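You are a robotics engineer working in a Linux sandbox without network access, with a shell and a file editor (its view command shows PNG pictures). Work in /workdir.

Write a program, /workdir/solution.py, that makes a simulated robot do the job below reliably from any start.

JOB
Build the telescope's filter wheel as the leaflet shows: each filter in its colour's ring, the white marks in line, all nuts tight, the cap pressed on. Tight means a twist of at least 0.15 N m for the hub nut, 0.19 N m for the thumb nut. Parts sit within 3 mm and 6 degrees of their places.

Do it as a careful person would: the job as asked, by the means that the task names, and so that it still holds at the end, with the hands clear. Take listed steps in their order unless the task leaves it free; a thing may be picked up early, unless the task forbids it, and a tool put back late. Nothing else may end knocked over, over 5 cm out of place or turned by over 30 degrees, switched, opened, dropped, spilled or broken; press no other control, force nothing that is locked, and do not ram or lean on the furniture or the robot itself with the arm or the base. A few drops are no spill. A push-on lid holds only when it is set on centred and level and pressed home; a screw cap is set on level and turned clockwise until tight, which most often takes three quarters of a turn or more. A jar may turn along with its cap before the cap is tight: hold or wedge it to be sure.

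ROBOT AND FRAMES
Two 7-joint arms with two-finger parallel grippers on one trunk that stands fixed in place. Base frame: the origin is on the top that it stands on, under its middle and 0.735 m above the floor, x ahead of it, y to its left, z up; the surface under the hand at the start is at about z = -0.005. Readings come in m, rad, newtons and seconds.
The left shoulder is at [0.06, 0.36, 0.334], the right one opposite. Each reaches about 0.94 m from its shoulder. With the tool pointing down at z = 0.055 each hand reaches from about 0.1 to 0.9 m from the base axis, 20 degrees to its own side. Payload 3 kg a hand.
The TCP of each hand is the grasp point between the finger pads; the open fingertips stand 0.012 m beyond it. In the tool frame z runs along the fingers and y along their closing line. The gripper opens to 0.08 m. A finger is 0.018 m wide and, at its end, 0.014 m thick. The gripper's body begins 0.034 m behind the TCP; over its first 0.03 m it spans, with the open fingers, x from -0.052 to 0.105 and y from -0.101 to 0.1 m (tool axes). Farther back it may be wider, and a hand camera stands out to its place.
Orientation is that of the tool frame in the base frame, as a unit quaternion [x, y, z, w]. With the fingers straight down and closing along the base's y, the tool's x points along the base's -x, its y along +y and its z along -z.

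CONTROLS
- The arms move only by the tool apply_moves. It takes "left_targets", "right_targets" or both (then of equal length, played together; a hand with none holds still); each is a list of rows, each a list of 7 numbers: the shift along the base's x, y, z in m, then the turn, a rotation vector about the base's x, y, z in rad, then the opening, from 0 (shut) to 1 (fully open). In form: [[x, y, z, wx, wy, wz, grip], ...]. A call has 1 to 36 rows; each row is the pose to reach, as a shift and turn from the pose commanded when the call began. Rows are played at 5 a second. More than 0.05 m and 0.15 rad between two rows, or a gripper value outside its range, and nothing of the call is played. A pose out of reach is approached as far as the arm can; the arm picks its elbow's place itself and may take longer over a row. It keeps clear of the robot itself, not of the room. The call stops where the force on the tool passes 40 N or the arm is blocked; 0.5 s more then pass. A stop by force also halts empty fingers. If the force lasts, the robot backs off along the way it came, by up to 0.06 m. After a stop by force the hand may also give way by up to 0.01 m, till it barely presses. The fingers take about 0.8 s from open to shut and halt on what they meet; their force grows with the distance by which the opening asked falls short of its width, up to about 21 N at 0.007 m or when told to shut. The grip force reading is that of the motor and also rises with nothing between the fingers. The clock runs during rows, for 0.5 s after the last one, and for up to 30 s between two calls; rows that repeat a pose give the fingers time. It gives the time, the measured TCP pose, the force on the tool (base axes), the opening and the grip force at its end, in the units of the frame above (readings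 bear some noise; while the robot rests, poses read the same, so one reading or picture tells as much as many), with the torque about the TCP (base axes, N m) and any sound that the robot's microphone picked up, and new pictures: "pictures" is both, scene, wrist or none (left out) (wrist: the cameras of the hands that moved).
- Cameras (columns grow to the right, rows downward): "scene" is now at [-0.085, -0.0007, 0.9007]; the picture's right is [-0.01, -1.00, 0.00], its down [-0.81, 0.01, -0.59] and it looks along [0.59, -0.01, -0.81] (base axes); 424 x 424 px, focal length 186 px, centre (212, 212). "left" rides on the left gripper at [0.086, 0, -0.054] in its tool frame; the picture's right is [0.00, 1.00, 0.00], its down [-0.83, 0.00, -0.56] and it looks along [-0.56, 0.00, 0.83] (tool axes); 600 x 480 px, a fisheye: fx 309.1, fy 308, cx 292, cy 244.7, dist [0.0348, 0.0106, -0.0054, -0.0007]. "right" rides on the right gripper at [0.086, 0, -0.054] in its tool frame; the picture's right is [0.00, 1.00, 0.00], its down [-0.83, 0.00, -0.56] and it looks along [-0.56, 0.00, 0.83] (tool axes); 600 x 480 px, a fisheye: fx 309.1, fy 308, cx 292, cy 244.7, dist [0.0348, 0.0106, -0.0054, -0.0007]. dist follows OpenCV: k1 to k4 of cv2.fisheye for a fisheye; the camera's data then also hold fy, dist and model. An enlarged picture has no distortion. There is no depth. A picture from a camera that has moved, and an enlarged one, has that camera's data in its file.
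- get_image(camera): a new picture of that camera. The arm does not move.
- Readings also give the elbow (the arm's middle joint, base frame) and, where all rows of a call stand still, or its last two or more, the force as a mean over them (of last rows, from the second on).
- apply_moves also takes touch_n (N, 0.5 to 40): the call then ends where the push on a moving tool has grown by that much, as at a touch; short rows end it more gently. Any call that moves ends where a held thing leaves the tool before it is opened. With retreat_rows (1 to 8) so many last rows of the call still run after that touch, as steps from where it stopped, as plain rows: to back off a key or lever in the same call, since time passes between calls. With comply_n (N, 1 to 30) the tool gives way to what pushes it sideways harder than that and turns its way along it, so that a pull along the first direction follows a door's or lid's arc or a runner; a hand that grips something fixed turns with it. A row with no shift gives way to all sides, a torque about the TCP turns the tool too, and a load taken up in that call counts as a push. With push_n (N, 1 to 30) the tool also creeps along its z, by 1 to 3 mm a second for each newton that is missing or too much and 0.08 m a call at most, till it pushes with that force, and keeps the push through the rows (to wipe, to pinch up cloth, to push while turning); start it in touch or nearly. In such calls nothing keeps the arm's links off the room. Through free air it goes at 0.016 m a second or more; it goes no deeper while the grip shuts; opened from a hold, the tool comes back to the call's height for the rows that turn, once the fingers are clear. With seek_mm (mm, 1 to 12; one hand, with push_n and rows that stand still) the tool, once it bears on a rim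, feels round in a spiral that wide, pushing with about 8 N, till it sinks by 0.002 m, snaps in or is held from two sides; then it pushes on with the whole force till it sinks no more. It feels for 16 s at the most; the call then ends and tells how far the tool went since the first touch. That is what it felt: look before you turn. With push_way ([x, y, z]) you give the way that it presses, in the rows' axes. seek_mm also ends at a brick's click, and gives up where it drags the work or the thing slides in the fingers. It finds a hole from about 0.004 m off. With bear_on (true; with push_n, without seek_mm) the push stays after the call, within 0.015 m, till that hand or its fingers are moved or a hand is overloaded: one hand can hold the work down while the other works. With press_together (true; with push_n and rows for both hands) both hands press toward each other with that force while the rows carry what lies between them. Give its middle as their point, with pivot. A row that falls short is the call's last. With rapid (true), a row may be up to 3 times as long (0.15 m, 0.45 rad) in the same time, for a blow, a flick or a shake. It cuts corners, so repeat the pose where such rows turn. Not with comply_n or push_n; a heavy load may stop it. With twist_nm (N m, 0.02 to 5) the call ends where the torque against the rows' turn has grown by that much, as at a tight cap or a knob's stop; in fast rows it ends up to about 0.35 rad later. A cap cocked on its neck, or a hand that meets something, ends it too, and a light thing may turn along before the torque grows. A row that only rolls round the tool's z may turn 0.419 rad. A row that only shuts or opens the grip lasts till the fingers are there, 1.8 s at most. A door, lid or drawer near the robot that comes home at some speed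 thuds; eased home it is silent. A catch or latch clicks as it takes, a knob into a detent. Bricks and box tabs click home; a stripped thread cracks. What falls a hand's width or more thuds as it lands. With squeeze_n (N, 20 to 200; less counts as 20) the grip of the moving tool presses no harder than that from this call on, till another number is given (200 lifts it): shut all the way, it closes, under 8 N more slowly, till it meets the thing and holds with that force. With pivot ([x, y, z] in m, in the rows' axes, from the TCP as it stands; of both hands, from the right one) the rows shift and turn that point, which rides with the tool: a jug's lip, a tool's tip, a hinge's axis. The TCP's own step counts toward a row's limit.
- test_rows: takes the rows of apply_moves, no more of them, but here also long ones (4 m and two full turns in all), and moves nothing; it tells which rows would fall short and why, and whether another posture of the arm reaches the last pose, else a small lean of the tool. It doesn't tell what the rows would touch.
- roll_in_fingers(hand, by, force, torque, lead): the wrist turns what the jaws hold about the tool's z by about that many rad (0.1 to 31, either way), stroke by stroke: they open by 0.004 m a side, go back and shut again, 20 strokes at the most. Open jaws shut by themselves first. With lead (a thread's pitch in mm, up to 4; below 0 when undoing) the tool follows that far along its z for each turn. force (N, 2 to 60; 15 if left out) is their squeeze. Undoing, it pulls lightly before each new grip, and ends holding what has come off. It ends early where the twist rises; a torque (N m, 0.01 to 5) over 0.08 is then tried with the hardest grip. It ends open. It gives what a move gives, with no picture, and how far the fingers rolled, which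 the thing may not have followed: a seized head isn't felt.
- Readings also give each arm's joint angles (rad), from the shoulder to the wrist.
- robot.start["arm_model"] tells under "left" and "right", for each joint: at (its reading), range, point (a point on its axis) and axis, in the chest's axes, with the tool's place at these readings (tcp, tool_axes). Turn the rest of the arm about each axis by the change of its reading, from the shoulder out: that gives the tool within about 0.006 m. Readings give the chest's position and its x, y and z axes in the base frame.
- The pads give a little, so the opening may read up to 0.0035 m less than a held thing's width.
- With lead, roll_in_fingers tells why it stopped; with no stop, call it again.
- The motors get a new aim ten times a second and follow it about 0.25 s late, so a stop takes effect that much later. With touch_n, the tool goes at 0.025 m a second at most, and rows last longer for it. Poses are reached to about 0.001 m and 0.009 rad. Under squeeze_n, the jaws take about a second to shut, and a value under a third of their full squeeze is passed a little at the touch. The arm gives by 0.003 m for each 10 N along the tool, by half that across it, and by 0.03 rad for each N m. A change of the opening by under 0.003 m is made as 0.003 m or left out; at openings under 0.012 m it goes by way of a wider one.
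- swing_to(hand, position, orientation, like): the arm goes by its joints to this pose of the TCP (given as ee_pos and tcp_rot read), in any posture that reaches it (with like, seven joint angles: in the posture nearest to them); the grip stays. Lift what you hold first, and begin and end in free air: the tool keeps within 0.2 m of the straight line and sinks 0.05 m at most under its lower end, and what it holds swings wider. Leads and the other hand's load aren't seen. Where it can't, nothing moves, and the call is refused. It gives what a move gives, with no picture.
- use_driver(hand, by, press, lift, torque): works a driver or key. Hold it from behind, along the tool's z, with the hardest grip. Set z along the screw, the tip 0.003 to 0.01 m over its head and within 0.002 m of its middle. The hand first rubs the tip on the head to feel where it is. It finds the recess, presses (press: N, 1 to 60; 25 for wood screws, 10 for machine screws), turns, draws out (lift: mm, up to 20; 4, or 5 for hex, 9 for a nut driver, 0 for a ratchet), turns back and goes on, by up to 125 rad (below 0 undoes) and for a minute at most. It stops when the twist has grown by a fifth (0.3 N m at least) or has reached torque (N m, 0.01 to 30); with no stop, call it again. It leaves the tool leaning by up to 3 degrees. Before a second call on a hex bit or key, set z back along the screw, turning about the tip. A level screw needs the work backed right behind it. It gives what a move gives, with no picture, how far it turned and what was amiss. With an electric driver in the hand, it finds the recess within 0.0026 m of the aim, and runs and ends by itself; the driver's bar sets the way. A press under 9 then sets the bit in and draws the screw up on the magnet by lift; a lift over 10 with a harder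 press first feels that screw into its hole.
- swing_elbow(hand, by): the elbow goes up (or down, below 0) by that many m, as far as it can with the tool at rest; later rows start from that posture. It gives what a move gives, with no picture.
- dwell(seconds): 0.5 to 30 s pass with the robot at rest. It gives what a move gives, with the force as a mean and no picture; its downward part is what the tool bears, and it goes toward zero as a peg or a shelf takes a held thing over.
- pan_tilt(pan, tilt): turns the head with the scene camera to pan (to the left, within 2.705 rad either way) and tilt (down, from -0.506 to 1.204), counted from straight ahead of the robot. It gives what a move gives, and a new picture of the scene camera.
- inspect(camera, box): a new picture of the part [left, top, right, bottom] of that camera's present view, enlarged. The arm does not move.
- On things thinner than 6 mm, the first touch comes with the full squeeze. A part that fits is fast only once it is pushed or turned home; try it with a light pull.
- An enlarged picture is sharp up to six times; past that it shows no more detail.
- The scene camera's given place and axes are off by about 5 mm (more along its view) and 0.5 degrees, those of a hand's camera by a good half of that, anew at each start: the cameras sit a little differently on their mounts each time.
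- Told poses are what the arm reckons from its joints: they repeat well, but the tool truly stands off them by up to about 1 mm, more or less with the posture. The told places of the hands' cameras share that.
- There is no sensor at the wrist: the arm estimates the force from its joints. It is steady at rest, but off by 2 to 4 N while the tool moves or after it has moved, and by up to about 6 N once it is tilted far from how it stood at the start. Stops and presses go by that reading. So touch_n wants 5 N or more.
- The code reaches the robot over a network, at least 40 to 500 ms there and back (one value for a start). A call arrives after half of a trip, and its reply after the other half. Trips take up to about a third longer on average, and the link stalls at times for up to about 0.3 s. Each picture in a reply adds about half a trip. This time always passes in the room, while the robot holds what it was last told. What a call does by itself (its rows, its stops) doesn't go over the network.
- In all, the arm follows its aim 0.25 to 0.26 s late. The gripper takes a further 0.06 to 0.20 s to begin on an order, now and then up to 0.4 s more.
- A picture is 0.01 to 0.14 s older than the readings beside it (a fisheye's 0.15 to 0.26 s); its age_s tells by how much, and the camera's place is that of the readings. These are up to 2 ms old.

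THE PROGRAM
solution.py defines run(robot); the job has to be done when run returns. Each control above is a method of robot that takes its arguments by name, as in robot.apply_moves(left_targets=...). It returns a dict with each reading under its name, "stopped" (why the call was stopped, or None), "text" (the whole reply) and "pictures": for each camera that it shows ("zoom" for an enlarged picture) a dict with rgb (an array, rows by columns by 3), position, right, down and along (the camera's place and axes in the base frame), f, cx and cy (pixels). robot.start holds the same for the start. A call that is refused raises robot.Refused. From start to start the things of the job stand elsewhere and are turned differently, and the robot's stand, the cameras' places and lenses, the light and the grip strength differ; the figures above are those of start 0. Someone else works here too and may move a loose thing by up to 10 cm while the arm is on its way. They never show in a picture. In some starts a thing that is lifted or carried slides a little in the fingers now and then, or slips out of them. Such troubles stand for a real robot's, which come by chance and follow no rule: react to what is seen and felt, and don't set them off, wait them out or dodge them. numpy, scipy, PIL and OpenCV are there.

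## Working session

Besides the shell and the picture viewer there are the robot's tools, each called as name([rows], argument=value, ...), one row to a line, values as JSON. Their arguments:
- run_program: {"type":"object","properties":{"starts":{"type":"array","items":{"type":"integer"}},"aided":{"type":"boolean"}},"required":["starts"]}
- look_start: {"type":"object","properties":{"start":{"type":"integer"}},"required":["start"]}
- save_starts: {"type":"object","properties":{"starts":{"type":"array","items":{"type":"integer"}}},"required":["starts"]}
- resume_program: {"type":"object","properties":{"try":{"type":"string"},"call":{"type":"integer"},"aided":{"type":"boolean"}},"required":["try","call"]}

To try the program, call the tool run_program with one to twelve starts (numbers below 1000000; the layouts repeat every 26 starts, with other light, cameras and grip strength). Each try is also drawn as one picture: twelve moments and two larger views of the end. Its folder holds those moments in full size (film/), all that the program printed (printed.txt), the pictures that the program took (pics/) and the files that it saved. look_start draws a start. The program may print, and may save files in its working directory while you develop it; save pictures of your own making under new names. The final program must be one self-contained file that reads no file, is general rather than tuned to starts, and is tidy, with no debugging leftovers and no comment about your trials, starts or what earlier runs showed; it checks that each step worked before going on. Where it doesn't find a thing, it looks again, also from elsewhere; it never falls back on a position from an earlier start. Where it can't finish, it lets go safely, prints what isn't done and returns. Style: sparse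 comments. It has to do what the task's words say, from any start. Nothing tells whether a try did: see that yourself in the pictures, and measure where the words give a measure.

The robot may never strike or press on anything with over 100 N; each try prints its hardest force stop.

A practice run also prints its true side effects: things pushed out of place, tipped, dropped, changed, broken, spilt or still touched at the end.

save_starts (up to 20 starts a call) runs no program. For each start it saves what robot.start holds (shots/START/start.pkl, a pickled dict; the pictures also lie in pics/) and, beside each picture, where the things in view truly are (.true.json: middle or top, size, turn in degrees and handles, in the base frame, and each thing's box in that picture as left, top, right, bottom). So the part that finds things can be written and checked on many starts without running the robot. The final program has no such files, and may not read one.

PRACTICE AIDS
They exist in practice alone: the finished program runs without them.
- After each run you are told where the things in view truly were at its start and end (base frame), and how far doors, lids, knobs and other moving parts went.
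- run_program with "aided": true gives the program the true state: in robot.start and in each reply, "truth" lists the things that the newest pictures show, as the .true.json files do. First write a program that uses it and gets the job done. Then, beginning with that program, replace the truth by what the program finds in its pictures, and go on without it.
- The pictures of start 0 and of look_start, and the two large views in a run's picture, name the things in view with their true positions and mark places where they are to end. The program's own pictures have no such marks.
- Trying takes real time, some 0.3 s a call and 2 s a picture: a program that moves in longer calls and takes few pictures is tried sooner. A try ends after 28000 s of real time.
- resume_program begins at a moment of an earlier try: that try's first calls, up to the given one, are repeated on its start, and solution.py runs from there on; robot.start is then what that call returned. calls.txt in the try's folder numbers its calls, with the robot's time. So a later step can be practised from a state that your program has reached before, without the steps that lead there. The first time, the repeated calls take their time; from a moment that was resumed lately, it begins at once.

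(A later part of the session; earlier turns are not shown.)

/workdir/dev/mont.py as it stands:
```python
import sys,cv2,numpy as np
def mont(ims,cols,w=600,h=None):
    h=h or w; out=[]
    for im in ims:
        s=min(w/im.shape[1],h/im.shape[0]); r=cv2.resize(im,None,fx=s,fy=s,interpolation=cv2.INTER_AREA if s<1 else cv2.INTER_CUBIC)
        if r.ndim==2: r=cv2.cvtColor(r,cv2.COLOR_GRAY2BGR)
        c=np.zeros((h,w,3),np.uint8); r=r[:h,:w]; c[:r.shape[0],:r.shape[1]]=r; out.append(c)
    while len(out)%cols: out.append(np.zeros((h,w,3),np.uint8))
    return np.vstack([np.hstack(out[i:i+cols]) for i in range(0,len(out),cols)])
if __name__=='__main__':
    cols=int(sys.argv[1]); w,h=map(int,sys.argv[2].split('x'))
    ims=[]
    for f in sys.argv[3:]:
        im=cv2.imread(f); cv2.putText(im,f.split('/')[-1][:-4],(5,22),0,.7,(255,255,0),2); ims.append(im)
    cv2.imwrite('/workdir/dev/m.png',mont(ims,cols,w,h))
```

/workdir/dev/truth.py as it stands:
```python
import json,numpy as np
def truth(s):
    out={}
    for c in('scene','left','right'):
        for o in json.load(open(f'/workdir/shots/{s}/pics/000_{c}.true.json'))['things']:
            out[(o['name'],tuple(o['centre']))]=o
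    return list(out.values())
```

```bash
cd /workdir && cat src/30_vision.py; cat dev/dbg.py; cat dev/ed.py; cat dev/build.py
```

```text
# ---------------------------------------------------------------- pictures

def tint_of(hue, saturation):
    return saturation * np.exp(1j * np.radians(hue))


TINTS = {"blue": tint_of(221, 0.58), "purple": tint_of(270, 0.45), "black": tint_of(0, 0.03),
         "red": tint_of(1, 0.62), "yellow": tint_of(46, 0.7), "green": tint_of(135, 0.52)}


def behind_cylinders(points, eye, solids, margin):
    hidden = np.zeros(len(points), bool)
    rays = eye - points
    for x, y, radius, foot, top in solids:
        enter, leave = np.sort(([[foot - min(margin, 0)], [top + margin]] - points[:, 2]) / (rays[:, 2] + 1e-9), 0)
        enter = np.maximum(enter, 0)
        to_axis = (x, y) - points[:, :2]
        nearest = np.clip((to_axis * rays[:, :2]).sum(1) / (norm(rays[:, :2]) ** 2 + 1e-12), enter, leave)
        hidden |= (leave > 0) & (norm(rays[:, :2] * nearest[:, None] - to_axis) < radius + margin)
    return hidden


def behind_box(points, eye, low, high):
    rays = points - eye + 1e-12
    first, second = (np.array(low) - eye) / rays, (np.array(high) - eye) / rays
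    enter, leave = np.minimum(first, second).max(-1), np.maximum(first, second).min(-1)
    return (enter < leave) & (enter < 1) & (leave > 0)


class Camera:
    """A hand camera where it stands: told pose, measured error of the mount, lens, and the hand."""

    def __init__(self, lens, told, mount, tool, gap):
        self.lens, self.told, self.mount, self.tool, self.gap = lens, told, mount, tool, gap
        self.screens, self.white = [], np.ones(3)

    @property
    def pose(self):
        return self.told @ self.mount

    @property
    def eye(self):
        return self.pose[:3, 3]

    def project(self, points):
        x, y, z = np.moveaxis(carry(inverse(self.pose), points), -1, 0)
        lens = self.lens
        if lens.get("model") == "fisheye":
            off_axis = np.hypot(x, y) + 1e-12
            angle = np.minimum(np.arctan2(off_axis, z), 1.4)
            scale = angle * np.polyval([*lens["dist"][::-1], 1], angle ** 2) / off_axis
        else:
            scale = 1 / np.maximum(z, 1e-4)
        return np.stack([lens["cx"] - 0.5 + lens["f"] * scale * x,
                         lens["cy"] - 0.5 + lens.get("fy", lens["f"]) * scale * y], -1)

    def sees(self, points):
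        """Which points lie in the picture, and neither behind the hand nor behind a screen."""
        pixels = self.project(points)
        size = np.array(self.lens["rgb"].shape[1::-1])
        seen = ((pixels > 3) & (pixels < size - 4)).all(-1)
        seen &= unit(points - self.eye) @ self.pose[:3, 2] > np.cos(1.04)
        to_tool = inverse(self.tool)
        local, eye = carry(to_tool, points), carry(to_tool, self.eye)
        seen &= ~behind_box(local, eye, (-0.03, -0.11, -0.1), (0.026, 0.11, -0.032))
        for side in (-1, 1):
            inner = self.gap / 2 + 0.0005
            for thick, front in ((0.018, 0.013), (0.03, -0.008)):
                seen &= ~behind_box(local, eye, (-0.012, side * inner, -0.04),
                                    (0.012, side * (inner + thick), front))
        for shape, pose in self.screens:
            back = inverse(pose)
            seen &= ~behind_cylinders(carry(back, points), carry(back, self.eye), shape.solids, 0.0015)
        return seen


class Shot(Camera):
    def __init__(self, picture, mount, tool, gap):
        told = frame(picture["position"])
        told[:3, :3] = np.stack([picture["right"], picture["down"], picture["along"]], 1)
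        super().__init__(picture, told, mount, tool, gap)
        self.image = cv2.GaussianBlur(np.asarray(picture["rgb"], np.float32), (0, 0), 0.8)

    def colours(self, points):
        """The picture at a grid of points (rows by columns by 3)."""
        pixels = self.project(points).astype(np.float32)
        return cv2.remap(self.image, pixels, None, cv2.INTER_LINEAR, borderMode=cv2.BORDER_REPLICATE)

    def tints(self, points):
        hsv = cv2.cvtColor(self.colours(points) / np.float32(self.white), cv2.COLOR_RGB2HSV)
        return tint_of(hsv[..., 0], hsv[..., 1])

    def likeness(self, grid, colour):
        seen = self.sees(grid.reshape(-1, 3)).reshape(grid.shape[:2])
        return seen * np.exp(-(abs(self.tints(grid) - TINTS[colour]) / 0.3) ** 2)

    def facing_edges(self, shape, pose):
        eye = carry(inverse(pose), self.eye)
        edges = shape.edges if eye[2] > 0 else shape.all_edges
        edges = edges[~behind_cylinders(edges[:, :3], eye, shape.solids, -0.0006)]
        return np.hstack([carry(pose, edges[:, :3]), edges[:, 3:] @ pose[:3, :3].T])

    def visible_edges(self, shape, pose):
        edges = self.facing_edges(shape, pose)
        return edges[self.sees(edges[:, :3])]

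    def edge_map(self, grid):
        """The strength and direction of the picture's edges, redrawn on a level grid."""
        view = 22 * np.sqrt(self.colours(grid) + 12)
        seen = self.sees(grid.reshape(-1, 3)).reshape(grid.shape[:2])
        along_x, along_y = (cv2.Sobel(view, cv2.CV_32F, *order) / 4 for order in ((0, 1), (1, 0)))
        field = np.dstack([(along_x ** 2 - along_y ** 2).sum(2), (2 * along_x * along_y).sum(2)])
        field *= (seen / ((along_x ** 2 + along_y ** 2).sum(2) + 25 ** 2))[..., None]
        return cv2.GaussianBlur(field, (0, 0), 0.8)

    def stencil(self, shape, pose, centre, half, step):
        """What a shape would give in an edge map round centre."""
        edges = self.facing_edges(shape, pose)
        rays = edges[:, :3] - self.eye
        cells = np.rint((self.eye + rays * (centre[2] - self.eye[2]) / rays[:, 2:] - centre)[:, :2] / step)
        inside = (np.abs(cells) <= half).all(1)
        x, y, _ = unit(edges[:, 3:] - rays * edges[:, 5:] / rays[:, 2:])[inside].T
        stencil = np.zeros((2 * half + 1, 2 * half + 1, 2), np.float32)
        np.add.at(stencil, tuple(cells[inside].astype(int).T + half), np.stack([y * y - x * x, -2 * x * y], 1))
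        return stencil


def edge_offsets(shot, shape, pose, reach):
    """For each visible edge sample: how far across the line of sight the picture has that edge."""
    edges = shot.visible_edges(shape, pose)
    points, tangents = edges[:, :3], edges[:, 3:]
    pixel = norm(pose[:3, 3] - shot.eye) / shot.lens["f"]
    if not len(points):
        return points, points, np.zeros(0), np.zeros(0), pixel
    across = unit(np.cross(points - shot.eye, tangents))
    step = max(reach / 10, 0.5 * pixel)
    ticks = np.arange(-12, 13)
    grid = points[:, None] + across[:, None] * (ticks * step)[:, None]
    profile = sum(shot.colours(grid + k * pixel * tangents[:, None]) for k in (-3, -1, 1, 3)) / 4
    profile = 22 * np.sqrt(profile + 12)
    slope = norm(profile[:, 2:] - profile[:, :-2]) * max(1.0, pixel / step)
    before, middle, after = slope[:, :-2], slope[:, 1:-1], slope[:, 2:]
    peaks = middle * (middle >= before) * (middle > after)
    best = np.arange(len(points)), np.argmax(np.sqrt(peaks) * np.exp(-0.5 * (ticks[2:-2] / 8) ** 2), 1)
    between = 0.5 * (before - after)[best] / ((before - 2 * middle + after)[best] - 1e-6)
    offsets = (best[1] - 10 + np.clip(between, -0.5, 0.5)) * step
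    return points, across, offsets, np.clip((peaks[best] - 4) / 12, 0, 1), pixel


RESTING = (0.02, 0.02, 0.0001, 1e-5, 1e-5, 0.2)
LEVEL = (0.02, 0.02, 0.005, 0.001, 0.001, 0.2)
NEARBY = (0.003, 0.003, 0.0003, 0.05, 0.05, 0.05)
LOOSE = (0.01, 0.01, 0.01, 0.1, 0.1, 0.1)


def fit(shots, shape, pose, spread, reach, calibrate=False):
    """The pose at which the shape's edges meet those in the shots, and the share that do.

    spread is the trust in the given pose (shift, then turn). With calibrate, the error of the
    shots' common mount is fitted too.
    """
    prior = np.r_[spread, [0.003] * 3, [0.006] * 3, [0.0002] * (3 * len(shots))]
    prior[6:12] *= 1 if calibrate else 1e-6
    prior[12:] *= 1 if len(shots) > 1 else 1e-6
    total = np.zeros(len(prior))
    start, mount, share = pose, shots[0].mount, 0.0
    for window in np.geomspace(reach, 0.0005, 7):
        slopes, misses, weights, scales = [], [], [], []
        for k, shot in enumerate(shots):
            own = slice(12 + 3 * k, 15 + 3 * k)
            points, across, offsets, weight, pixel = edge_offsets(shot, shape, shifted(pose, total[own]), window)
            slope = np.zeros((len(points), len(prior)))
            slope[:, :3] = slope[:, own] = across
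            slope[:, 3:6] = np.cross(points - pose[:3, 3], across)
            slope[:, 6:9] = -across @ shot.pose[:3, :3]
            slope[:, 9:12] = -np.cross(points - shot.eye, across) @ shot.pose[:3, :3]
            slopes.append(slope)
            misses.append(offsets)
            weights.append(weight)
            scales.append(np.full(len(points), max(window / 4, 0.7 * pixel)))
        slope, miss, weight, scale = (np.concatenate(x) for x in (slopes, misses, weights, scales))
        if len(miss) < 20:
            return pose, 0.0
        change = np.zeros(len(prior))
        for _ in range(6):
            rest = (miss - slope @ change) / scale
            trust = weight / (1 + rest ** 2) / (2 * scale) ** 2
            change = np.linalg.solve(slope.T @ (slope * trust[:, None]) + np.diag(prior ** -2),
                                     slope.T @ (trust * miss) - total / prior ** 2)
        total += change
        pose = nudged(start, total[:3], total[3:6])
        share = np.mean((np.abs(rest) < 2) & (weight > 0.1))
        if calibrate:
            for shot in shots:
                shot.mount = mount @ frame(total[6:9], total[9:12])
    return pose, share


def sweep(shots, shape, poses, span, step, colour=None):
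    """Yields the poses, shifted level within span, at which the edges match; the best first, with its score."""
    centre = carry(poses[0], shape.middle) - shape.middle + np.median(shape.edges[:, 2]) * UP
    half = int((shape.radius + 0.012) / step)
    steps = np.arange(-round(span / step) - half, round(span / step) + half + 1) * step
    shifts = np.stack(np.meshgrid(steps, steps, [0.0], indexing="ij"), -1)[:, :, 0]
    maps = [shot.edge_map(centre + shifts) for shot in shots]
    scores = np.dstack([sum(cv2.matchTemplate(edge_map, shot.stencil(shape, pose, centre, half, step), cv2.TM_CCORR)
                            for shot, edge_map in zip(shots, maps)) for pose in poses])
    if colour:
        likeness = cv2.GaussianBlur(sum(shot.likeness(centre + shifts, colour) for shot in shots), (0, 0), 0.008 / step)
        scores += 0.4 * len(shape.edges) * likeness[half:-half, half:-half, None]
    shifts, axes = shifts[half:-half, half:-half], np.array(poses)[:, :3, 2]
    while scores.max() > 0:
        row, column, best = np.unravel_index(scores.argmax(), scores.shape)
        found = shifted(poses[best], shifts[row, column])
        count = sum(max(len(shot.visible_edges(shape, found)), 0.3 * len(shape.edges)) for shot in shots)
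        yield found, scores[row, column, best] / count
        near = norm(shifts - shifts[row, column]) < 1.5 * shape.radius
        scores[near] *= axes @ axes[best] < 0.9


def match(shot, shape, pose, span=0.012):
    """The pose of a level part near the given one, and how well it shows there (0 to 1)."""
    poses = spun(pose, np.linspace(-0.16, 0.16, 11) if shape.folds else [0])
    pose, score = next(sweep([shot], shape, poses, span, 0.0013 if shape.folds else 0.0007), (pose, 0.0))
    pose, share = fit([shot], shape, pose, LEVEL if shape.folds else RESTING, 0.002)
    return pose, (score + share) / 2


def alike_poses(shape, pose):
    return spun(pose, np.arange(shape.folds) * TURN / shape.folds)


def attitudes(shape):
    """The ways in which a part may lie after a fall, as poses round its middle."""
    leans = (0, 0.15, 0.3) if shape.folds else np.linspace(0, np.pi, 13)
    yaws = np.arange(0, TURN / shape.folds, 0.087) if shape.folds else [0]
    return [pose for lean in leans for way in np.linspace(0, TURN, round(1 + 24 * np.sin(lean)), endpoint=False)
            for pose in spun(frame(turn=lean * heading(way)) @ frame(-shape.middle), yaws)]


def distinct(shape, guesses, apart, alike=-1.0):
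    """The guesses without those that lie near an earlier one and have a like axis."""
    kept = []
    for pose, score in guesses:
        middle, axis = carry(pose, shape.middle), pose[:3, 2]
        if all(norm(middle - place) > apart or axis @ other < alike for place, other in kept):
            kept.append((middle, axis))
            yield pose, score


def match_fallen(shots, shape, colour, place, span):
    """Poses of a part that may lie anyhow and on other things, with their quality; the best first."""
    def showing(pose):
        return np.mean([shot.sees(shot.facing_edges(shape, pose)[:, :3]).mean() for shot in shots])

    def sunk(pose):
        waist = carry(pose, shape.middle) + circle(0.9 * shape.radius, 0, 12)[:, :3]
        return np.mean(off_parts(waist, shots[0].screens) < 0) > 0.6

    step, ways, looks = 0.003 if shape.folds else 0.0013, attitudes(shape), KNURLED.get(shape, shape)
    guesses = [guess for height in shape.height / 2 + np.arange(0, 0.055, 0.004) for guess in
               itertools.islice(sweep(shots, looks, shifted(ways, place + height * UP), span, step, colour), 30)]
    guesses = sorted((guess for guess in guesses if not sunk(guess[0])), key=lambda guess: -guess[1] * showing(guess[0]))
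    variants = alike_poses(shape, np.eye(4)) if shape.folds else [np.eye(4), shape.overturned]
    found = []
    for rough, _ in itertools.islice(distinct(shape, guesses, 0.006, 0.9), 20 if shape.folds else 80):
        for variant in variants:
            pose, share = fit(shots, shape, rough @ variant, LOOSE, 0.004)
            if share > 0.4 and not sunk(pose):
                _, score = next(sweep(shots, looks, [pose], 0, step / 2), (pose, 0.0))
                # The upright cap's edges are among those of the overturned one, so the latter gets a lead.
                lead = 0.05 * (shape is CAP and pose[2, 2] < 0)
                found.append((pose, min(showing(pose) / 0.65, 1) * (score + 2 * share) / 3 + lead))
    return sorted(found, key=lambda guess: -guess[1])


def colour_at(shot, points):
    points = points[shot.sees(points)]
    if not len(points):
        return None
    tints = shot.tints(points[None])[0]
    tint = tints[abs(tints) >= np.percentile(abs(tints), 35)].mean()
    return min(TINTS, key=lambda name: abs(tint - TINTS[name]))


def colour_of(shot, shape, pose):
    """The colour of a small round part, from the near side of its wall and the face that shows."""
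    _, _, radius, foot, top = shape.solids[0]
    x, y, z = carry(inverse(pose), shot.eye)
    near, far = (top, foot) if z > 0 else (foot, top)
    wall = circle(radius, (far + 2 * near) / 3, 20, arc=np.arctan2(y, x) + np.array([-1, 1]))
    points = carry(pose, np.vstack([wall, circle(radius - 0.002, near, 24)])[:, :3])
    # The lower half of a nut mirrors what it lies on.
    return colour_at(shot, points[points[:, 2].argsort()[-22:]] if shape in KNURLED else points)


def paint_share(shot, shape, pose):
    return np.mean([colour_at(shot, carry(pose, spots[:, :3])) == colour for spots, colour in shape.paint])


def find_leaflet(shot, table):
    """The leaflet's pose, by its pattern of paper and drawings, and how well its outline shows."""
    marks = [(y, up, -1.0) for y in (-0.134, 0, 0.134) for up in (0.045, 0.135, 0.215)]
    marks += [(y, up, 1.0) for y in (-0.19, -0.067, 0.06, 0.192) for up in (0.06, 0.105, 0.145, 0.24)]
    marks += [(y, up, -0.5) for y in (-0.232, 0.232) for up in (0.02, 0.08, 0.14)]
    marks += [(y, up, tone) for y in (-0.065, 0.065, 0.19) for up, tone in ((-0.02, -0.5), (0.02, 1.0))]
    points, tones = np.array([on_sheet(y, up) for y, up, _ in marks]), np.array(marks)[:, 2]
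    places = np.array(list(itertools.product(np.arange(0.15, 0.7, 0.012), np.arange(-0.5, 0.5, 0.012), [table])))
    guesses = []
    for yaw in np.arange(-0.6, 0.6, 0.06):
        grid = places[:, None] + carry(level(0, 0, 0, yaw), points)
        seen = shot.sees(grid.reshape(-1, 3)).reshape(grid.shape[:2])
        light, tone = (seen * (x - (seen * x).sum(1, keepdims=True) / (seen.sum(1, keepdims=True) + 1e-9))
                       for x in (np.log(shot.colours(grid).min(2) + 40), tones))
        scores = (light * tone).sum(1) / (norm(light) + 0.3)
        guesses.append((scores.max(), level(*places[scores.argmax()], yaw)))
    return fit([shot], LEAFLET, max(guesses, key=lambda guess: guess[0])[1], LEVEL, 0.02)


import sys,time,pickle,traceback
np.set_printoptions(suppress=True,linewidth=250,precision=2)
_LOG=open('log.txt','w'); _S={'n':0,'t':0,'pic':0,'d':0,'truth':[]}; _SHOTS=[]; _J=[]
def show(p): return '[%.1f %.1f %.1f y%.1f l%.1f]'%(*(p[:3,3]*1e3),np.degrees(yaw_of(p)),np.degrees(lean_of(p)))
def _f(x):
    if isinstance(x,np.ndarray) and x.shape==(4,4): return show(x)
    if isinstance(x,np.ndarray) and x.ndim==1 and len(x)>3: return '%d values %.2f..%.2f'%(len(x),x[0],x[-1])
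    if isinstance(x,Part): return x.name
    if isinstance(x,Arm): return x.side
    if isinstance(x,Shot): return 'pic%d'%x.number
    if isinstance(x,Shape): return ([k for k,v in globals().items() if v is x]+['shape'])[0]
    if isinstance(x,(float,np.floating)): return '%.4g'%x
    if isinstance(x,(tuple,list)): return '('+' '.join(map(_f,x))+')' if len(x)<5 else '(..)'
    return str(x)[:30]
def log(*a): print('%4d %6.1f '%(_S['n'],_S['t'])+' '*_S['d'],*a,file=_LOG,flush=True)
class Spy:
    def __init__(s,r): s.r=r; s.start=r.start; s.Refused=r.Refused
    def __getattr__(s,k):
        f=getattr(s.r,k)
        def g(**kw):
            o=f(**kw); _S['n']+=1; _S['t']=o.get('time_s') or _S['t']
            _J.append((_S['n'],[(o[a+'_joint angles'],o[a+'_ee_pos'],o[a+'_tcp_rot']) for a in('left','right')])) if 'left_joint angles' in o else 0
            if o.get('truth'): _S['truth']=o['truth']
            h=kw.get('hand') or ('left' if 'left_targets' in kw else 'right')
            x=[l[:90] for l in o['text'].split('\n') if not l.startswith(('left_','right_','chest','head','time_s','left joints','right joints','stopped','picture'))]
            if k not in('dwell','inspect','get_image','test_rows'):
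                log('#',h[0],k.replace('apply_moves',''),*['%s=%s'%(a,b) for a,b in kw.items() if 'targets' not in a and a not in('hand','push_way')],np.array(o[h+'_ee_pos'])*1e3,'q7 %.2f'%o[h+'_joint angles'][6],'F',*o[h+'_contact_force'],'Mz',o[h+'_moment'][2],'gap %.1f'%(o[h+'_finger_gap']*1e3),('STOP '+o['stopped'].split(':')[-1][:50]) if o['stopped'] else '',*x)
            elif any('heard' in l for l in x): log('#',k,*x)
            return o
        return g
def _wrap(owner,name,enter=True):
    f=owner[name] if isinstance(owner,dict) else getattr(owner,name,None)
    if f is None: return
    def g(*a,**k):
        args=' '.join(_f(x) for x in (a if isinstance(owner,dict) else a[1:]))
        if enter: log('>',name,args)
        _S['d']+=1
        try: r=f(*a,**k)
        finally: _S['d']-=1
        if r is not None and not(name=='fit' and sys._getframe(1).f_code.co_name in('match','<listcomp>','<genexpr>','match_fallen') or name=='fit' and a[-1] in(.005,.004)): log('<',name,'' if enter else args,'=',_f(r))
        return r
    if isinstance(owner,dict): owner[name]=g
    else: setattr(owner,name,g)
for _n in('match','fit','find_leaflet'): _wrap(globals(),_n,False)
for _c,_skip in((Job,('check_grip','best_placing','persist','build','clear_hands','let_go','approach','locate','fit_up_to')),(Finder,('view_pose','screened','viewpoints','candidates','calibration_views','views_round','guesses'))):
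    for _n in list(vars(_c)):
        if not _n.startswith('_') and _n not in _skip and callable(vars(_c)[_n]) and not isinstance(vars(_c)[_n],staticmethod): _wrap(_c,_n)
_wrap(Arm,'feel_down',False)
_shoot=Arm.shoot
def _sh(self,*a,**k):
    s=_shoot(self,*a,**k); s.number=len(_SHOTS)
    _SHOTS.append(dict(side=self.side,lens={k:v for k,v in s.lens.items() if k!='rgb'},tool=s.tool,mount=s.mount,gap=s.gap,white=s.white,truth=_S['truth'],call=_S['n'],hold=self.hold if self.held else None,table=self.table)); return s
Arm.shoot=_sh
def _init(self,*a): Exception.__init__(self,*a); log('!! SETBACK',*a)
Setback.__init__=_init
_run=run
def run(robot):
    t=time.time()
    try: _run(Spy(robot))
    finally: pickle.dump(_J,open('joints.pkl','wb')); pickle.dump(_SHOTS,open('shots.pkl','wb')); print('real %.0f s, cpu %.0f, %d pictures'%(time.time()-t,time.process_time(),len(_SHOTS)))
def _state(job):
    b=job.bench
    return dict(leaflet=b.leaflet,parts=[{k:getattr(p,k) for k in('pose','known','seated','done','felt','missed')} for p in b.parts],
      arms=[{k:getattr(a,k) for k in('mount','table','white','aim','opening')} for a in b.arms])
_fp=Job.fit_part
def _fit_part(self,part):
    pickle.dump(_state(self),open('state_%d.pkl'%_S['n'],'wb')); return _fp(self,part)
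Job.fit_part=_fit_part
def restore(robot,file):
    st=dict(pickle.load(open('/workdir/shots/0/start.pkl','rb'))); st.update(robot.start)
    st['pictures']={h:robot.get_image(camera=h)['pictures'][h] for h in('left','right')}
    robot.start=st; job=Job(robot); s=pickle.load(open(file,'rb')); job.bench.leaflet=s['leaflet']
    for o,d in zip(job.bench.parts+job.bench.arms,s['parts']+s['arms']): vars(o).update(d)
    return job
_mf=match_fallen
def match_fallen(shots,*a):
    r=_mf(shots,*a); log('fallen',a[-1],_f(shots),*[_f(x) for x in r[:3]]); _CASES.append(dict(pics=[s.number for s in shots],shape=_f(a[0]),args=a[1:],screens=[(_f(s),p) for s,p in shots[0].screens],result=r)); pickle.dump(_CASES,open('cases.pkl','wb')); return r
_CASES=[]
def sub(f,a,b,n=1):
    f='/workdir/'+f; s=open(f).read(); assert s.count(a)>=1,(f,a); open(f,'w').write(s.replace(a,b) if n==0 else s.replace(a,b,n))
def between(f,a,b,new):
    f='/workdir/'+f; s=open(f).read(); i=s.index(a); j=s.index(b,i+1); open(f,'w').write(s[:i]+new+s[j:])
H,S,V,A,B,F,J=['src/'+n+'.py' for n in('10_head','20_shapes','30_vision','40_arm','50_bench','60_finder','70_job')]
import sys,glob
src=''.join(open(f).read() for f in sorted(glob.glob('/workdir/src/*.py')))
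for f in sys.argv[1:]: src+='\n\n'+open(f).read()
open('/workdir/solution.py','w').write(src.rstrip()+'\n')
compile(src,'solution.py','exec')
```

```bash
cd /workdir && python3 dev/build.py && ls runs/032* && grep -n "no clear way" runs/032*/*/log.txt runs/032*/log.txt 2>/dev/null | head -30; cat dev/lib.py | head -40; cat dev/mock.py
```

```text
runs/032_start0:
calls.txt
cases.pkl
film
film.png
joints.pkl
log.txt
pics
printed.txt
shots.pkl
solution.py
state_1007.pkl
state_1048.pkl
state_1090.pkl
state_111.pkl
state_1136.pkl
state_1163.pkl
state_1205.pkl
state_1245.pkl
state_1289.pkl
state_1303.pkl
state_1336.pkl
state_136.pkl
state_1404.pkl
state_1479.pkl
state_1490.pkl
state_1523.pkl
state_1555.pkl
state_1591.pkl
state_1626.pkl
state_164.pkl
state_191.pkl
state_217.pkl
state_269.pkl
state_403.pkl
state_475.pkl
state_486.pkl
state_521.pkl
state_554.pkl
state_594.pkl
state_664.pkl
state_676.pkl
state_88.pkl
state_890.pkl
state_922.pkl
state_960.pkl
state_971.pkl

runs/032_start10:
calls.txt
cases.pkl
film
film.png
joints.pkl
log.txt
pics
printed.txt
shots.pkl
solution.py
state_119.pkl
state_143.pkl
state_172.pkl
state_204.pkl
state_229.pkl
state_261.pkl
state_295.pkl
state_307.pkl
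state_351.pkl
state_363.pkl
state_400.pkl
state_438.pkl
state_478.pkl
state_490.pkl
state_522.pkl
state_556.pkl
state_596.pkl
state_608.pkl
state_644.pkl
state_716.pkl
state_97.pkl

runs/032_start16:
calls.txt
cases.pkl
film
film.png
joints.pkl
log.txt
pics
printed.txt
shots.pkl
solution.py
state_121.pkl
state_145.pkl
state_171.pkl
state_183.pkl
state_235.pkl
state_267.pkl
state_305.pkl
state_317.pkl
state_322.pkl
state_356.pkl
state_424.pkl
state_462.pkl
state_474.pkl
state_507.pkl
state_539.pkl
state_579.pkl
state_590.pkl
state_595.pkl
state_627.pkl
state_686.pkl
state_760.pkl
state_771.pkl
state_807.pkl
state_98.pkl

runs/032_start24:
calls.txt
cases.pkl
film
film.png
joints.pkl
log.txt
pics
printed.txt
shots.pkl
solution.py
state_107.pkl
state_130.pkl
state_151.pkl
state_180.pkl
state_205.pkl
state_217.pkl
state_257.pkl
state_295.pkl
state_371.pkl
state_382.pkl
state_415.pkl
state_474.pkl
state_518.pkl
state_564.pkl
state_576.pkl
state_621.pkl
state_659.pkl
state_706.pkl
state_719.pkl
state_756.pkl
state_790.pkl
state_829.pkl
state_840.pkl
runs/032_start24/log.txt:1176: 885 2471.0    !! SETBACK there is no clear way
runs/032_start24/log.txt:1201: 919 2582.2    !! SETBACK there is no clear way
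runs/032_start24/log.txt:1226: 953 2694.9    !! SETBACK there is no clear way
runs/032_start24/log.txt:1251: 987 2805.5    !! SETBACK there is no clear way
runs/032_start24/log.txt:1276:1021 2915.2    !! SETBACK there is no clear way
runs/032_start24/log.txt:1301:1055 3027.4    !! SETBACK there is no clear way
runs/032_start24/log.txt:1326:1089 3140.0    !! SETBACK there is no clear way
runs/032_start24/log.txt:1351:1123 3249.4    !! SETBACK there is no clear way
runs/032_start24/log.txt:1376:1157 3360.3    !! SETBACK there is no clear way
import glob,sys,json,pickle
sys.path.insert(0,'/workdir/dev')
for _f in sorted(glob.glob('/workdir/src/*.py')): exec(compile(open(_f).read(),_f,'exec'))
from mont import mont
from truth import truth
np.set_printoptions(suppress=True,linewidth=170,precision=4)
def loadpic(f):
    p=json.load(open(f[:-4]+'.json')); p['rgb']=cv2.imread(f)[...,::-1].copy()
    for k in('position','right','down','along'): p[k]=np.array(p[k])
    return p
def qpose(p,q): return frame(p,Rotation.from_quat(q).as_rotvec())
def overlay(shot,items,text=''):
    im=np.ascontiguousarray(shot.lens['rgb'][...,::-1]).copy()
    for (shape,pose),col in zip(items,[(0,255,0),(255,0,255),(255,255,0),(0,128,255)]*9):
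        for u in shot.project(shot.visible_edges(shape,pose)[:,:3]): cv2.circle(im,(int(u[0]*16),int(u[1]*16)),20,col,-1,cv2.LINE_AA,4)
    cv2.putText(im,text,(4,22),0,.7,(255,255,0),2)
    return im
def show(p): return '[%.2f %.2f %.2f] yaw %.2f lean %.2f'%(*(p[:3,3]*1e3),np.degrees(yaw_of(p)),np.degrees(lean_of(p)))
def startshots(s):
    d=pickle.load(open(f'/workdir/shots/{s}/start.pkl','rb'))
    return {h:Shot(d['pictures'][h],np.eye(4),qpose(d[h+'_ee_pos'],d[h+'_tcp_rot']),.08) for h in('left','right')}
def tpose(o):
    p=level(*o['centre'][:2],o['foot_top_z'][0],np.radians(o['yaw']))
    return p@level(0,.011,0) if o['name']=='wheel housing' else p

def survey(run):
    d=pickle.load(open(run+'/survey.pkl','rb')); fs=[f for f in sorted(glob.glob(run+'/pics/*.png')) if '/000_' not in f]
    assert len(fs)==len(d['shots'])
    for s,f in zip(d['shots'],fs):
        s['shot']=Shot(dict(s['lens'],rgb=cv2.imread(f)[...,::-1].copy()),np.eye(4),s['tool'],.08); s['file']=f
    T=[]
    for o in d['truth']:
        if not any(o['name']==p['name'] and norm(np.array(o['centre'])-p['centre'])<.02 for p in T): T.append(o)
    return d['shots'],T

def runshots(run):
    d=pickle.load(open(run+'/shots.pkl','rb')); fs=sorted([f for f in glob.glob(run+'/pics/*.png') if '/000_' not in f],key=lambda f:int(f.split('/')[-1].split('_')[0]))
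    fs=[f for f in fs if 'scene' not in f][-len(d):]
    def get(i):
        s=d[i]; sh=Shot(dict(s['lens'],rgb=cv2.imread(fs[i])[...,::-1].copy()),s['mount'],s['tool'],s['gap']); sh.white=s['white']; sh.info=s; sh.file=fs[i]; return sh
from lib import *
import lib,time
ST=pickle.load(open('/workdir/shots/0/start.pkl','rb'))
class Fake:
    class Refused(Exception): pass
    start=ST
def layout(k,rng):
    T=list(truth(k))
    more=truth(k+26) 
    for r in glob.glob('/workdir/runs/011_start%d'%(k+52)): more=more+survey(r)[1]
    for o in more:
        if not any(o['name']==p['name'] and norm(np.array(o['centre'])-p['centre'])<.05 for p in T): T.append(o)
    return T
def dry(k,verbose=False,T=None):
    rng=np.random.default_rng(k); seed,k=k,k%26; T=layout(k,rng) if k<20 else []; job=Job(Fake()); b=job.bench; out=[]
    L=[o for o in T if o['name']=='leaflet']
    b.leaflet=tpose(L[0])@level(0,-.0965,0,-np.pi/2) if L else None
    if not L and k<20: out.append('(no leaflet)')
    names={HOUSING:'wheel housing',WHEEL:'filter wheel',COVER:'wheel cover',FILTER:'filter cell',CAP:'dust cap',HUB_NUT:'hub nut',THUMB_NUT:'thumb nut'}
    if k>=20:
        s=pickle.load(open(min(glob.glob('/workdir/runs/024_start%d/state_*'%k),key=lambda f:int(f.split('_')[-1][:-4])),'rb')); b.leaflet=s['leaflet']
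        for o,d in zip(b.parts,s['parts']): vars(o).update(d); o.felt=True; o.pose[2,3]=s['parts'][3]['pose'][2,3]
    for p in list(b.parts) if k<20 else []:
        c=[o for o in T if o['name']==names[p.shape]]
        if c: T.remove(c[0]); p.pose=tpose(c[0]); p.known=True; p.felt=True
        else: b.parts.remove(p); out.append('(no %s)'%p.name)
    def someone(p):
        for _ in range(200):
            q=nudged(p.pose,rng.uniform(.04,.1)*heading(rng.uniform(0,7)),rng.uniform(-.4,.4)*UP); sh=HOUSING if p.seated else p.shape; pts=carry(q,sh.edges[:,:3])*(1,1,0)
            if off_parts(pts,[(o.shape,o.pose) for o in b.standing() if o not in b.joined(p)]).min()>.01 and b.off_leaflet(pts).min()>.02 and b.stretch(q[:3,3])<.85 and all(norm((o.pose-q)[:2,3])>sh.radius*.8 for o in b.standing() if o not in b.joined(p)):
                b.note(p,q); out.append('MOVED(%s %.2f %.2f y%.0f)'%(p.name,*q[:2,3],np.degrees(yaw_of(q)))); return
    def play(self,poses,**o):
        ok,j=self.postures(poses)
        if not ok.all(): out.append('!reach(%s %.3f)'%(sys._getframe(2).f_code.co_name,self.stretch(poses[int(np.argmin(ok))][:3,3])))
        self.aim=self.tool=poses[-1]; return False
    def open_to(self,o): self.opening=o; self.gap=o if o else .03
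    Arm.play=play; Arm.open_to=open_to; Arm.raise_elbow=lambda s,k:None; Arm.shoot=lambda s,*a:None
    Arm.feel_down=lambda s,p:0*s.move(p)
    job.finder.measure=job.finder.review=lambda *a:None
    def ch(arm): arm.gap=arm.held.shape.width
    job.check_hold=job.check_grip=ch; job.sits=lambda *a:True
    def screw(arm,part): out.append('%s:%d'%(part.name[0],len(job.stroke_round(arm,part,arm.tool[:3,3]-.006*UP))))
    job.screw_down=screw; job.press_home=lambda a:None
    take=job.take; sd=job.set_down; dn=job.draw_near
    def t(arm,part,grip):
        tilt=np.pi-lean_of(grip)
        if tilt>.01 or verbose: out.append('[%s %s tilt %.2f @%.3f]'%(arm.side[0],part.name,tilt,arm.stretch(part.pose[:3,3])))
        q=arm.postures([part.pose@grip])[1]; m,r=arm.bulk(q); c=(b.off_leaflet(m)-r).min()
        if c<.03 or b.cramped or q[0,5]<.25: out.append('{%s %s clear %.0f q6 %.2f}'%(part.name,'CRAMPED'*b.cramped,c*1e3,q[0,5]))
        take(arm,part,grip)
    def s(arm,spots): p=arm.held; sd(arm,spots); out.append('stage(%s %.2f %.2f)'%(p.name,*p.pose[:2,3]))
    def d(part):
        p=b.housing.pose.copy(); dn(part); q=(b.housing.pose-p)[:3,3]
        out.append('draw(%s %.0f %.0f y%.0f -> %.3f)'%(part.name,*q[:2]*1e3,np.degrees(turn_between(p,b.housing.pose)[2]),b.stretch(part.goal[:3,3])))
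    job.take=t; job.set_down=s; job.draw_near=d
    for a in b.arms: a.table=b.housing.pose[2,3]; a.rise(.33-a.aim[2,3])
    t0=time.time()
    when=rng.integers(1,len(b.parts)) if seed>=26 else 0
    for p in b.parts[1:]:
        if p is b.parts[when]: someone(b.housing if rng.random()<.6 else p)
        try: job.fit_part(p)
        except Setback as e:
            out.append('FAIL(%s; seat off %.3f part off %.3f at %s fit %s fetch %s)'%(e,b.off_leaflet(p.goal[:3,3]),b.off_leaflet(p.pose[:3,3]),p.pose[:2,3].round(2),[bool(b.plan_carry(p,p.goal,p.goal,FITTING,[a])) for a in b.arms],[bool(b.plan_carry(p,p.pose,p.pose,FETCHING,[a])) for a in b.arms]))
            for a in b.arms: a.held=None; a.rise(.06)
            p.pose,p.seated,p.done=p.goal,True,True
    print(seed,k,'%.0fs'%(time.time()-t0),' '.join(out),flush=True)
if __name__=='__main__':
    with multiprocessing.Pool(2) as pool: pool.map(dry,[int(a) for a in sys.argv[1:]] or range(20),1)
```

```bash
cd /workdir && sed -n 1125,1203p runs/032_start24/log.txt | cut -c1-220
```

```text
 839 2333.5    > sits left red filter
 840 2333.5     < match pic219 FILTER [702.5 33.7 10.4 y136.9 l0.1] = ([702.3 33.3 10.3 y136.8 l0.1] 0.8217)
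 840 2333.5    < sits  = True
 840 2333.5  > search (..)
 840 2333.5  > fit_part yellow filter
 840 2333.5   > bring_within_reach yellow filter ((0 0) (0.15 0) (0.3 0))
 840 2333.5   < bring_within_reach  = (right [-0.0 -0.0 20.0 y-135.0 l180.0])
 840 2333.5   > take right yellow filter [-0.0 -0.0 20.0 y-135.0 l180.0]
 841 2338.2    # l  [519.8 469.9 330.1] q7 -0.18 F -1.2 -1.6 2.1 Mz -0.03 gap 36.7 
 842 2341.1    # r  [ 452.7 -342.    90.4] q7 -0.89 F 0.0 0.3 0.0 Mz 0.09 gap 0.0 
 843 2342.3    # r  [ 452.7 -342.1   90.4] q7 -0.89 F 0.0 0.5 -0.1 Mz 0.07 gap 43.7 
 843 2342.3    > measure right yellow filter
 845 2343.4     < match pic220 FILTER [451.9 -342.4 -4.2 y-0.0 l0.0] = ([452.4 -342.6 -4.2 y0.0 l0.0] 0.8371)
 845 2343.4    < measure  = pic220
 846 2343.4    > review right pic221
 846 2343.4     < match pic221 FILTER [452.4 -342.6 -4.2 y0.0 l0.0] = ([452.4 -342.8 -4.2 y-0.0 l0.0] 0.8369)
 847 2345.1    # r  [ 452.5 -343.2   45.2] q7 -1.11 F 0.9 0.5 0.8 Mz 0.08 gap 43.7 
 848 2347.0    # r  touch_n=9 [ 452.1 -342.2   15.8] q7 -1.20 F 0.2 1.1 -1.3 Mz 0.02 gap 43.7 
 849 2348.5    # r  [ 452.4 -342.3   16.6] q7 -1.20 F -0.2 1.3 -1.5 Mz -0.04 gap 30.7 
 850 2349.6    # r  [ 452.3 -342.5   28.1] q7 -1.16 F 0.4 1.1 0.1 Mz -0.04 gap 30.7 
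 850 2349.6    > check_hold right
 852 2350.7     < fit (pic222) FILTER [452.2 -342.6 7.2 y0.0 l0.0] (..) 0.002 = ([452.1 -342.7 7.2 y-0.0 l0.4] 0.8058)
 852 2350.7    < check_hold  = False
 852 2350.7   > insert right yellow filter
 852 2350.7    > look_at_stack right [688.1 82.0 84.6 y-118.2 l179.6]
 853 2355.2     # r  [688.1  82.   84.6] q7 -0.57 F 0.2 0.4 -1.6 Mz 0.03 gap 36.7 
 854 2356.4     # r  [688.1  82.1  84.7] q7 -0.57 F 0.1 0.4 -1.7 Mz 0.03 gap 0.0 
 854 2356.4     !! DROP yellow filter
 854 2356.4     !! SETBACK the arm was stopped on its way
 854 2356.4  !! SETBACK the yellow filter is not in the fingers
 854 2356.4  > search (..)
 854 2356.4   > examine yellow filter [0.69 0.08 0.06]
 855 2360.7    # r  [ 520.  -470.4  330.6] q7 -0.18 F -0.1 0.7 -0.7 Mz 0.11 gap 0.0 
 856 2365.7    # l  [667.  174.8 206.2] q7 -2.02 F 0.5 0.4 1.9 Mz 0.02 gap 0.0 
 857 2367.7    # l  [713.5  82.  168.5] q7 -2.67 F 1.1 0.1 2.4 Mz -0.08 gap 0.0 
 860 2372.5    # l  [687.8 108.3 168.3] q7 -1.24 F 1.2 -0.8 1.1 Mz 0.0 gap 0.0 
 863 2377.3    # l  [662.4  81.8 168.1] q7 0.26 F -0.7 0.9 2.0 Mz -0.05 gap 0.0 
 865 2378.4    fallen 0.115 (pic223 pic224 pic225) ([706.4 34.2 12.7 y0.2 l7.3] 0.6215) ([691.3 78.1 10.5 y0.0 l31.0] 0.5549) ([636.1 92.6 11.0 y-155.9 l45.4] 0.5532)
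 866 2413.4    # l  [706.   84.1 182.6] q7 -2.17 F 1.8 1.7 1.5 Mz -0.03 gap 0.0 
 867 2415.0    # l  [714.5  84.7 185.5] q7 -2.69 F 0.5 -0.9 0.8 Mz -0.01 gap 0.0 
 870 2419.7    # l  [687.9 110.3 185.8] q7 -1.25 F 1.5 -0.4 1.7 Mz -0.1 gap 0.0 
 873 2424.5    # l  [663.5  83.4 186.1] q7 0.27 F 1.1 0.9 2.4 Mz 0.05 gap 0.0 
 875 2425.6    fallen 0.018 (pic226 pic227 pic228) ([692.1 85.3 9.3 y-81.0 l25.7] 0.5126) ([688.2 89.2 23.8 y1.4 l130.6] 0.4814) ([683.9 78.0 11.8 y-11.7 l45.3] 0.4813)
 875 2425.6   < examine  = False
 875 2425.6   > examine yellow filter [0.88 0.08 0.06]
 876 2460.4    # l  [783.8  82.  169.4] q7 -1.73 F -0.1 1.3 1.6 Mz 0.02 gap 0.0 
 877 2462.7    # l  [827.9  82.6 162.5] q7 -2.50 F 1.1 0.5 1.3 Mz -0.06 gap 0.0 
 880 2465.7    # l  [768.4  82.  130.1] q7 -1.77 F 0.4 0.7 2.5 Mz -0.25 gap 0.0 
 881 2467.0    # l swing_to position=[0.7685544881309527, 0.08217761959643384, 0.1302159212711545] orientation=[0.9110843004600018, -3.34710203189409e-17, 0.41222008376025204, -4.917648678376861e-17] like=[0.741662832121
 882 2468.5    # l swing_to position=[0.7685544881309527, 0.08217761959643384, 0.1302159212711545] orientation=[0.9110843004600018, -3.34710203189409e-17, 0.41222008376025204, -4.917648678376861e-17] like=[0.535325664242
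 883 2469.9    # l swing_to position=[0.7685544881309527, 0.08217761959643384, 0.1302159212711545] orientation=[0.9110843004600018, -3.34710203189409e-17, 0.41222008376025204, -4.917648678376861e-17] like=[0.328988496363
 885 2471.0    !! SETBACK there is no clear way
 885 2471.0  > search (..)
 885 2471.0   > examine yellow filter [0.69 0.08 0.06]
 886 2474.6    # l  [713.8  82.1 168.6] q7 -2.48 F 1.0 -0.3 2.3 Mz -0.04 gap 0.0 
 887 2475.8    # l swing_to position=[0.713729552282949, 0.08221761959643384, 0.16827000000000003] orientation=[0.99999960000136, 0.00039999928000223196, -3.673943350816827e-17, 0.0007999985600043336] like=[0.16837347094
 888 2477.2    # l swing_to position=[0.713729552282949, 0.08221761959643384, 0.16827000000000003] orientation=[0.99999960000136, 0.00039999928000223196, -3.673943350816827e-17, 0.0007999985600043336] like=[0.40174694189
 891 2481.9    # l  [687.8 107.6 167.9] q7 -1.30 F 0.5 -0.8 1.2 Mz -0.01 gap 0.0 
 894 2486.7    # l  [661.8  81.2 168.3] q7 0.21 F 1.3 1.4 2.2 Mz 0.05 gap 0.0 
 895 2488.0    # l swing_to position=[0.661969552282949, 0.08113761959643381, 0.16815000000000002] orientation=[1.8055599006406303e-35, 0.9999996800008705, -0.000799998848002904, -2.7585522359068398e-17] like=[0.66286310
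 896 2489.2    # l swing_to position=[0.661969552282949, 0.08113761959643381, 0.16815000000000002] orientation=[1.8055599006406303e-35, 0.9999996800008705, -0.000799998848002904, -2.7585522359068398e-17] like=[0.43372620
 898 2490.3    fallen 0.115 (pic231 pic232 pic233) ([636.1 92.4 11.3 y-155.7 l46.2] 0.5848) ([639.9 93.1 24.0 y-153.9 l163.3] 0.5566) ([644.2 92.5 9.7 y-153.8 l18.0] 0.5381)
 899 2525.2    # l  [705.8  84.5 182.4] q7 -2.01 F -0.3 -0.1 1.4 Mz -0.11 gap 0.0 
 900 2526.8    # l  [715.2  85.6 185.5] q7 -2.53 F 0.3 -1.0 2.3 Mz 0.06 gap 0.0 
 901 2528.1    # l swing_to position=[0.714949317948056, 0.08522074514002592, 0.18505210570850064] orientation=[1.0, -6.123233995736766e-17, -6.123233995736766e-17, -3.749399456654644e-33] like=[0.190242162135486, 0.6865
 902 2529.3    # l swing_to position=[0.714949317948056, 0.08522074514002592, 0.18505210570850064] orientation=[1.0, -6.123233995736766e-17, -6.123233995736766e-17, -3.749399456654644e-33] like=[0.39748432427097197, 0.64
 905 2534.2    # l  [688.6 110.3 185. ] q7 -1.30 F -0.5 0.3 1.3 Mz 0.0 gap 0.0 
 908 2538.9    # l  [663.8  84.4 185.9] q7 0.22 F 0.6 -0.1 2.4 Mz -0.05 gap 0.0 
 909 2540.2    # l swing_to position=[0.6635295907688336, 0.08417244708401553, 0.1853912634251004] orientation=[-0.0007999976960116163, 0.9999993600034817, -0.0007999976960116161, 1.0106433017805834e-16] like=[0.65478929
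 910 2541.5    # l swing_to position=[0.6635295907688336, 0.08417244708401553, 0.1853912634251004] orientation=[-0.0007999976960116163, 0.9999993600034817, -0.0007999976960116161, 1.0106433017805834e-16] like=[0.42857859
 912 2542.6    fallen 0.018 (pic234 pic235 pic236) ([689.6 80.0 23.9 y25.4 l153.1] 0.498) ([691.7 83.3 24.4 y3.6 l155.4] 0.4973) ([685.3 86.1 22.3 y9.4 l136.2] 0.4954)
 912 2542.6   < examine  = False
 912 2542.6   > examine yellow filter [0.88 0.08 0.06]
 913 2575.8    # l  [784.1  82.7 169.2] q7 -1.61 F 1.5 0.0 1.0 Mz -0.12 gap 0.0 
 914 2578.0    # l  [828.   82.7 162.1] q7 -2.35 F 1.2 0.7 2.8 Mz -0.14 gap 0.0 
 917 2581.1    # l  [768.3  82.  130.4] q7 -1.18 F 1.4 0.7 3.1 Mz -0.23 gap 0.0 
 919 2582.2    !! SETBACK there is no clear way
 919 2582.2  > search (..)
 919 2582.2   > examine yellow filter [0.69 0.08 0.06]
```

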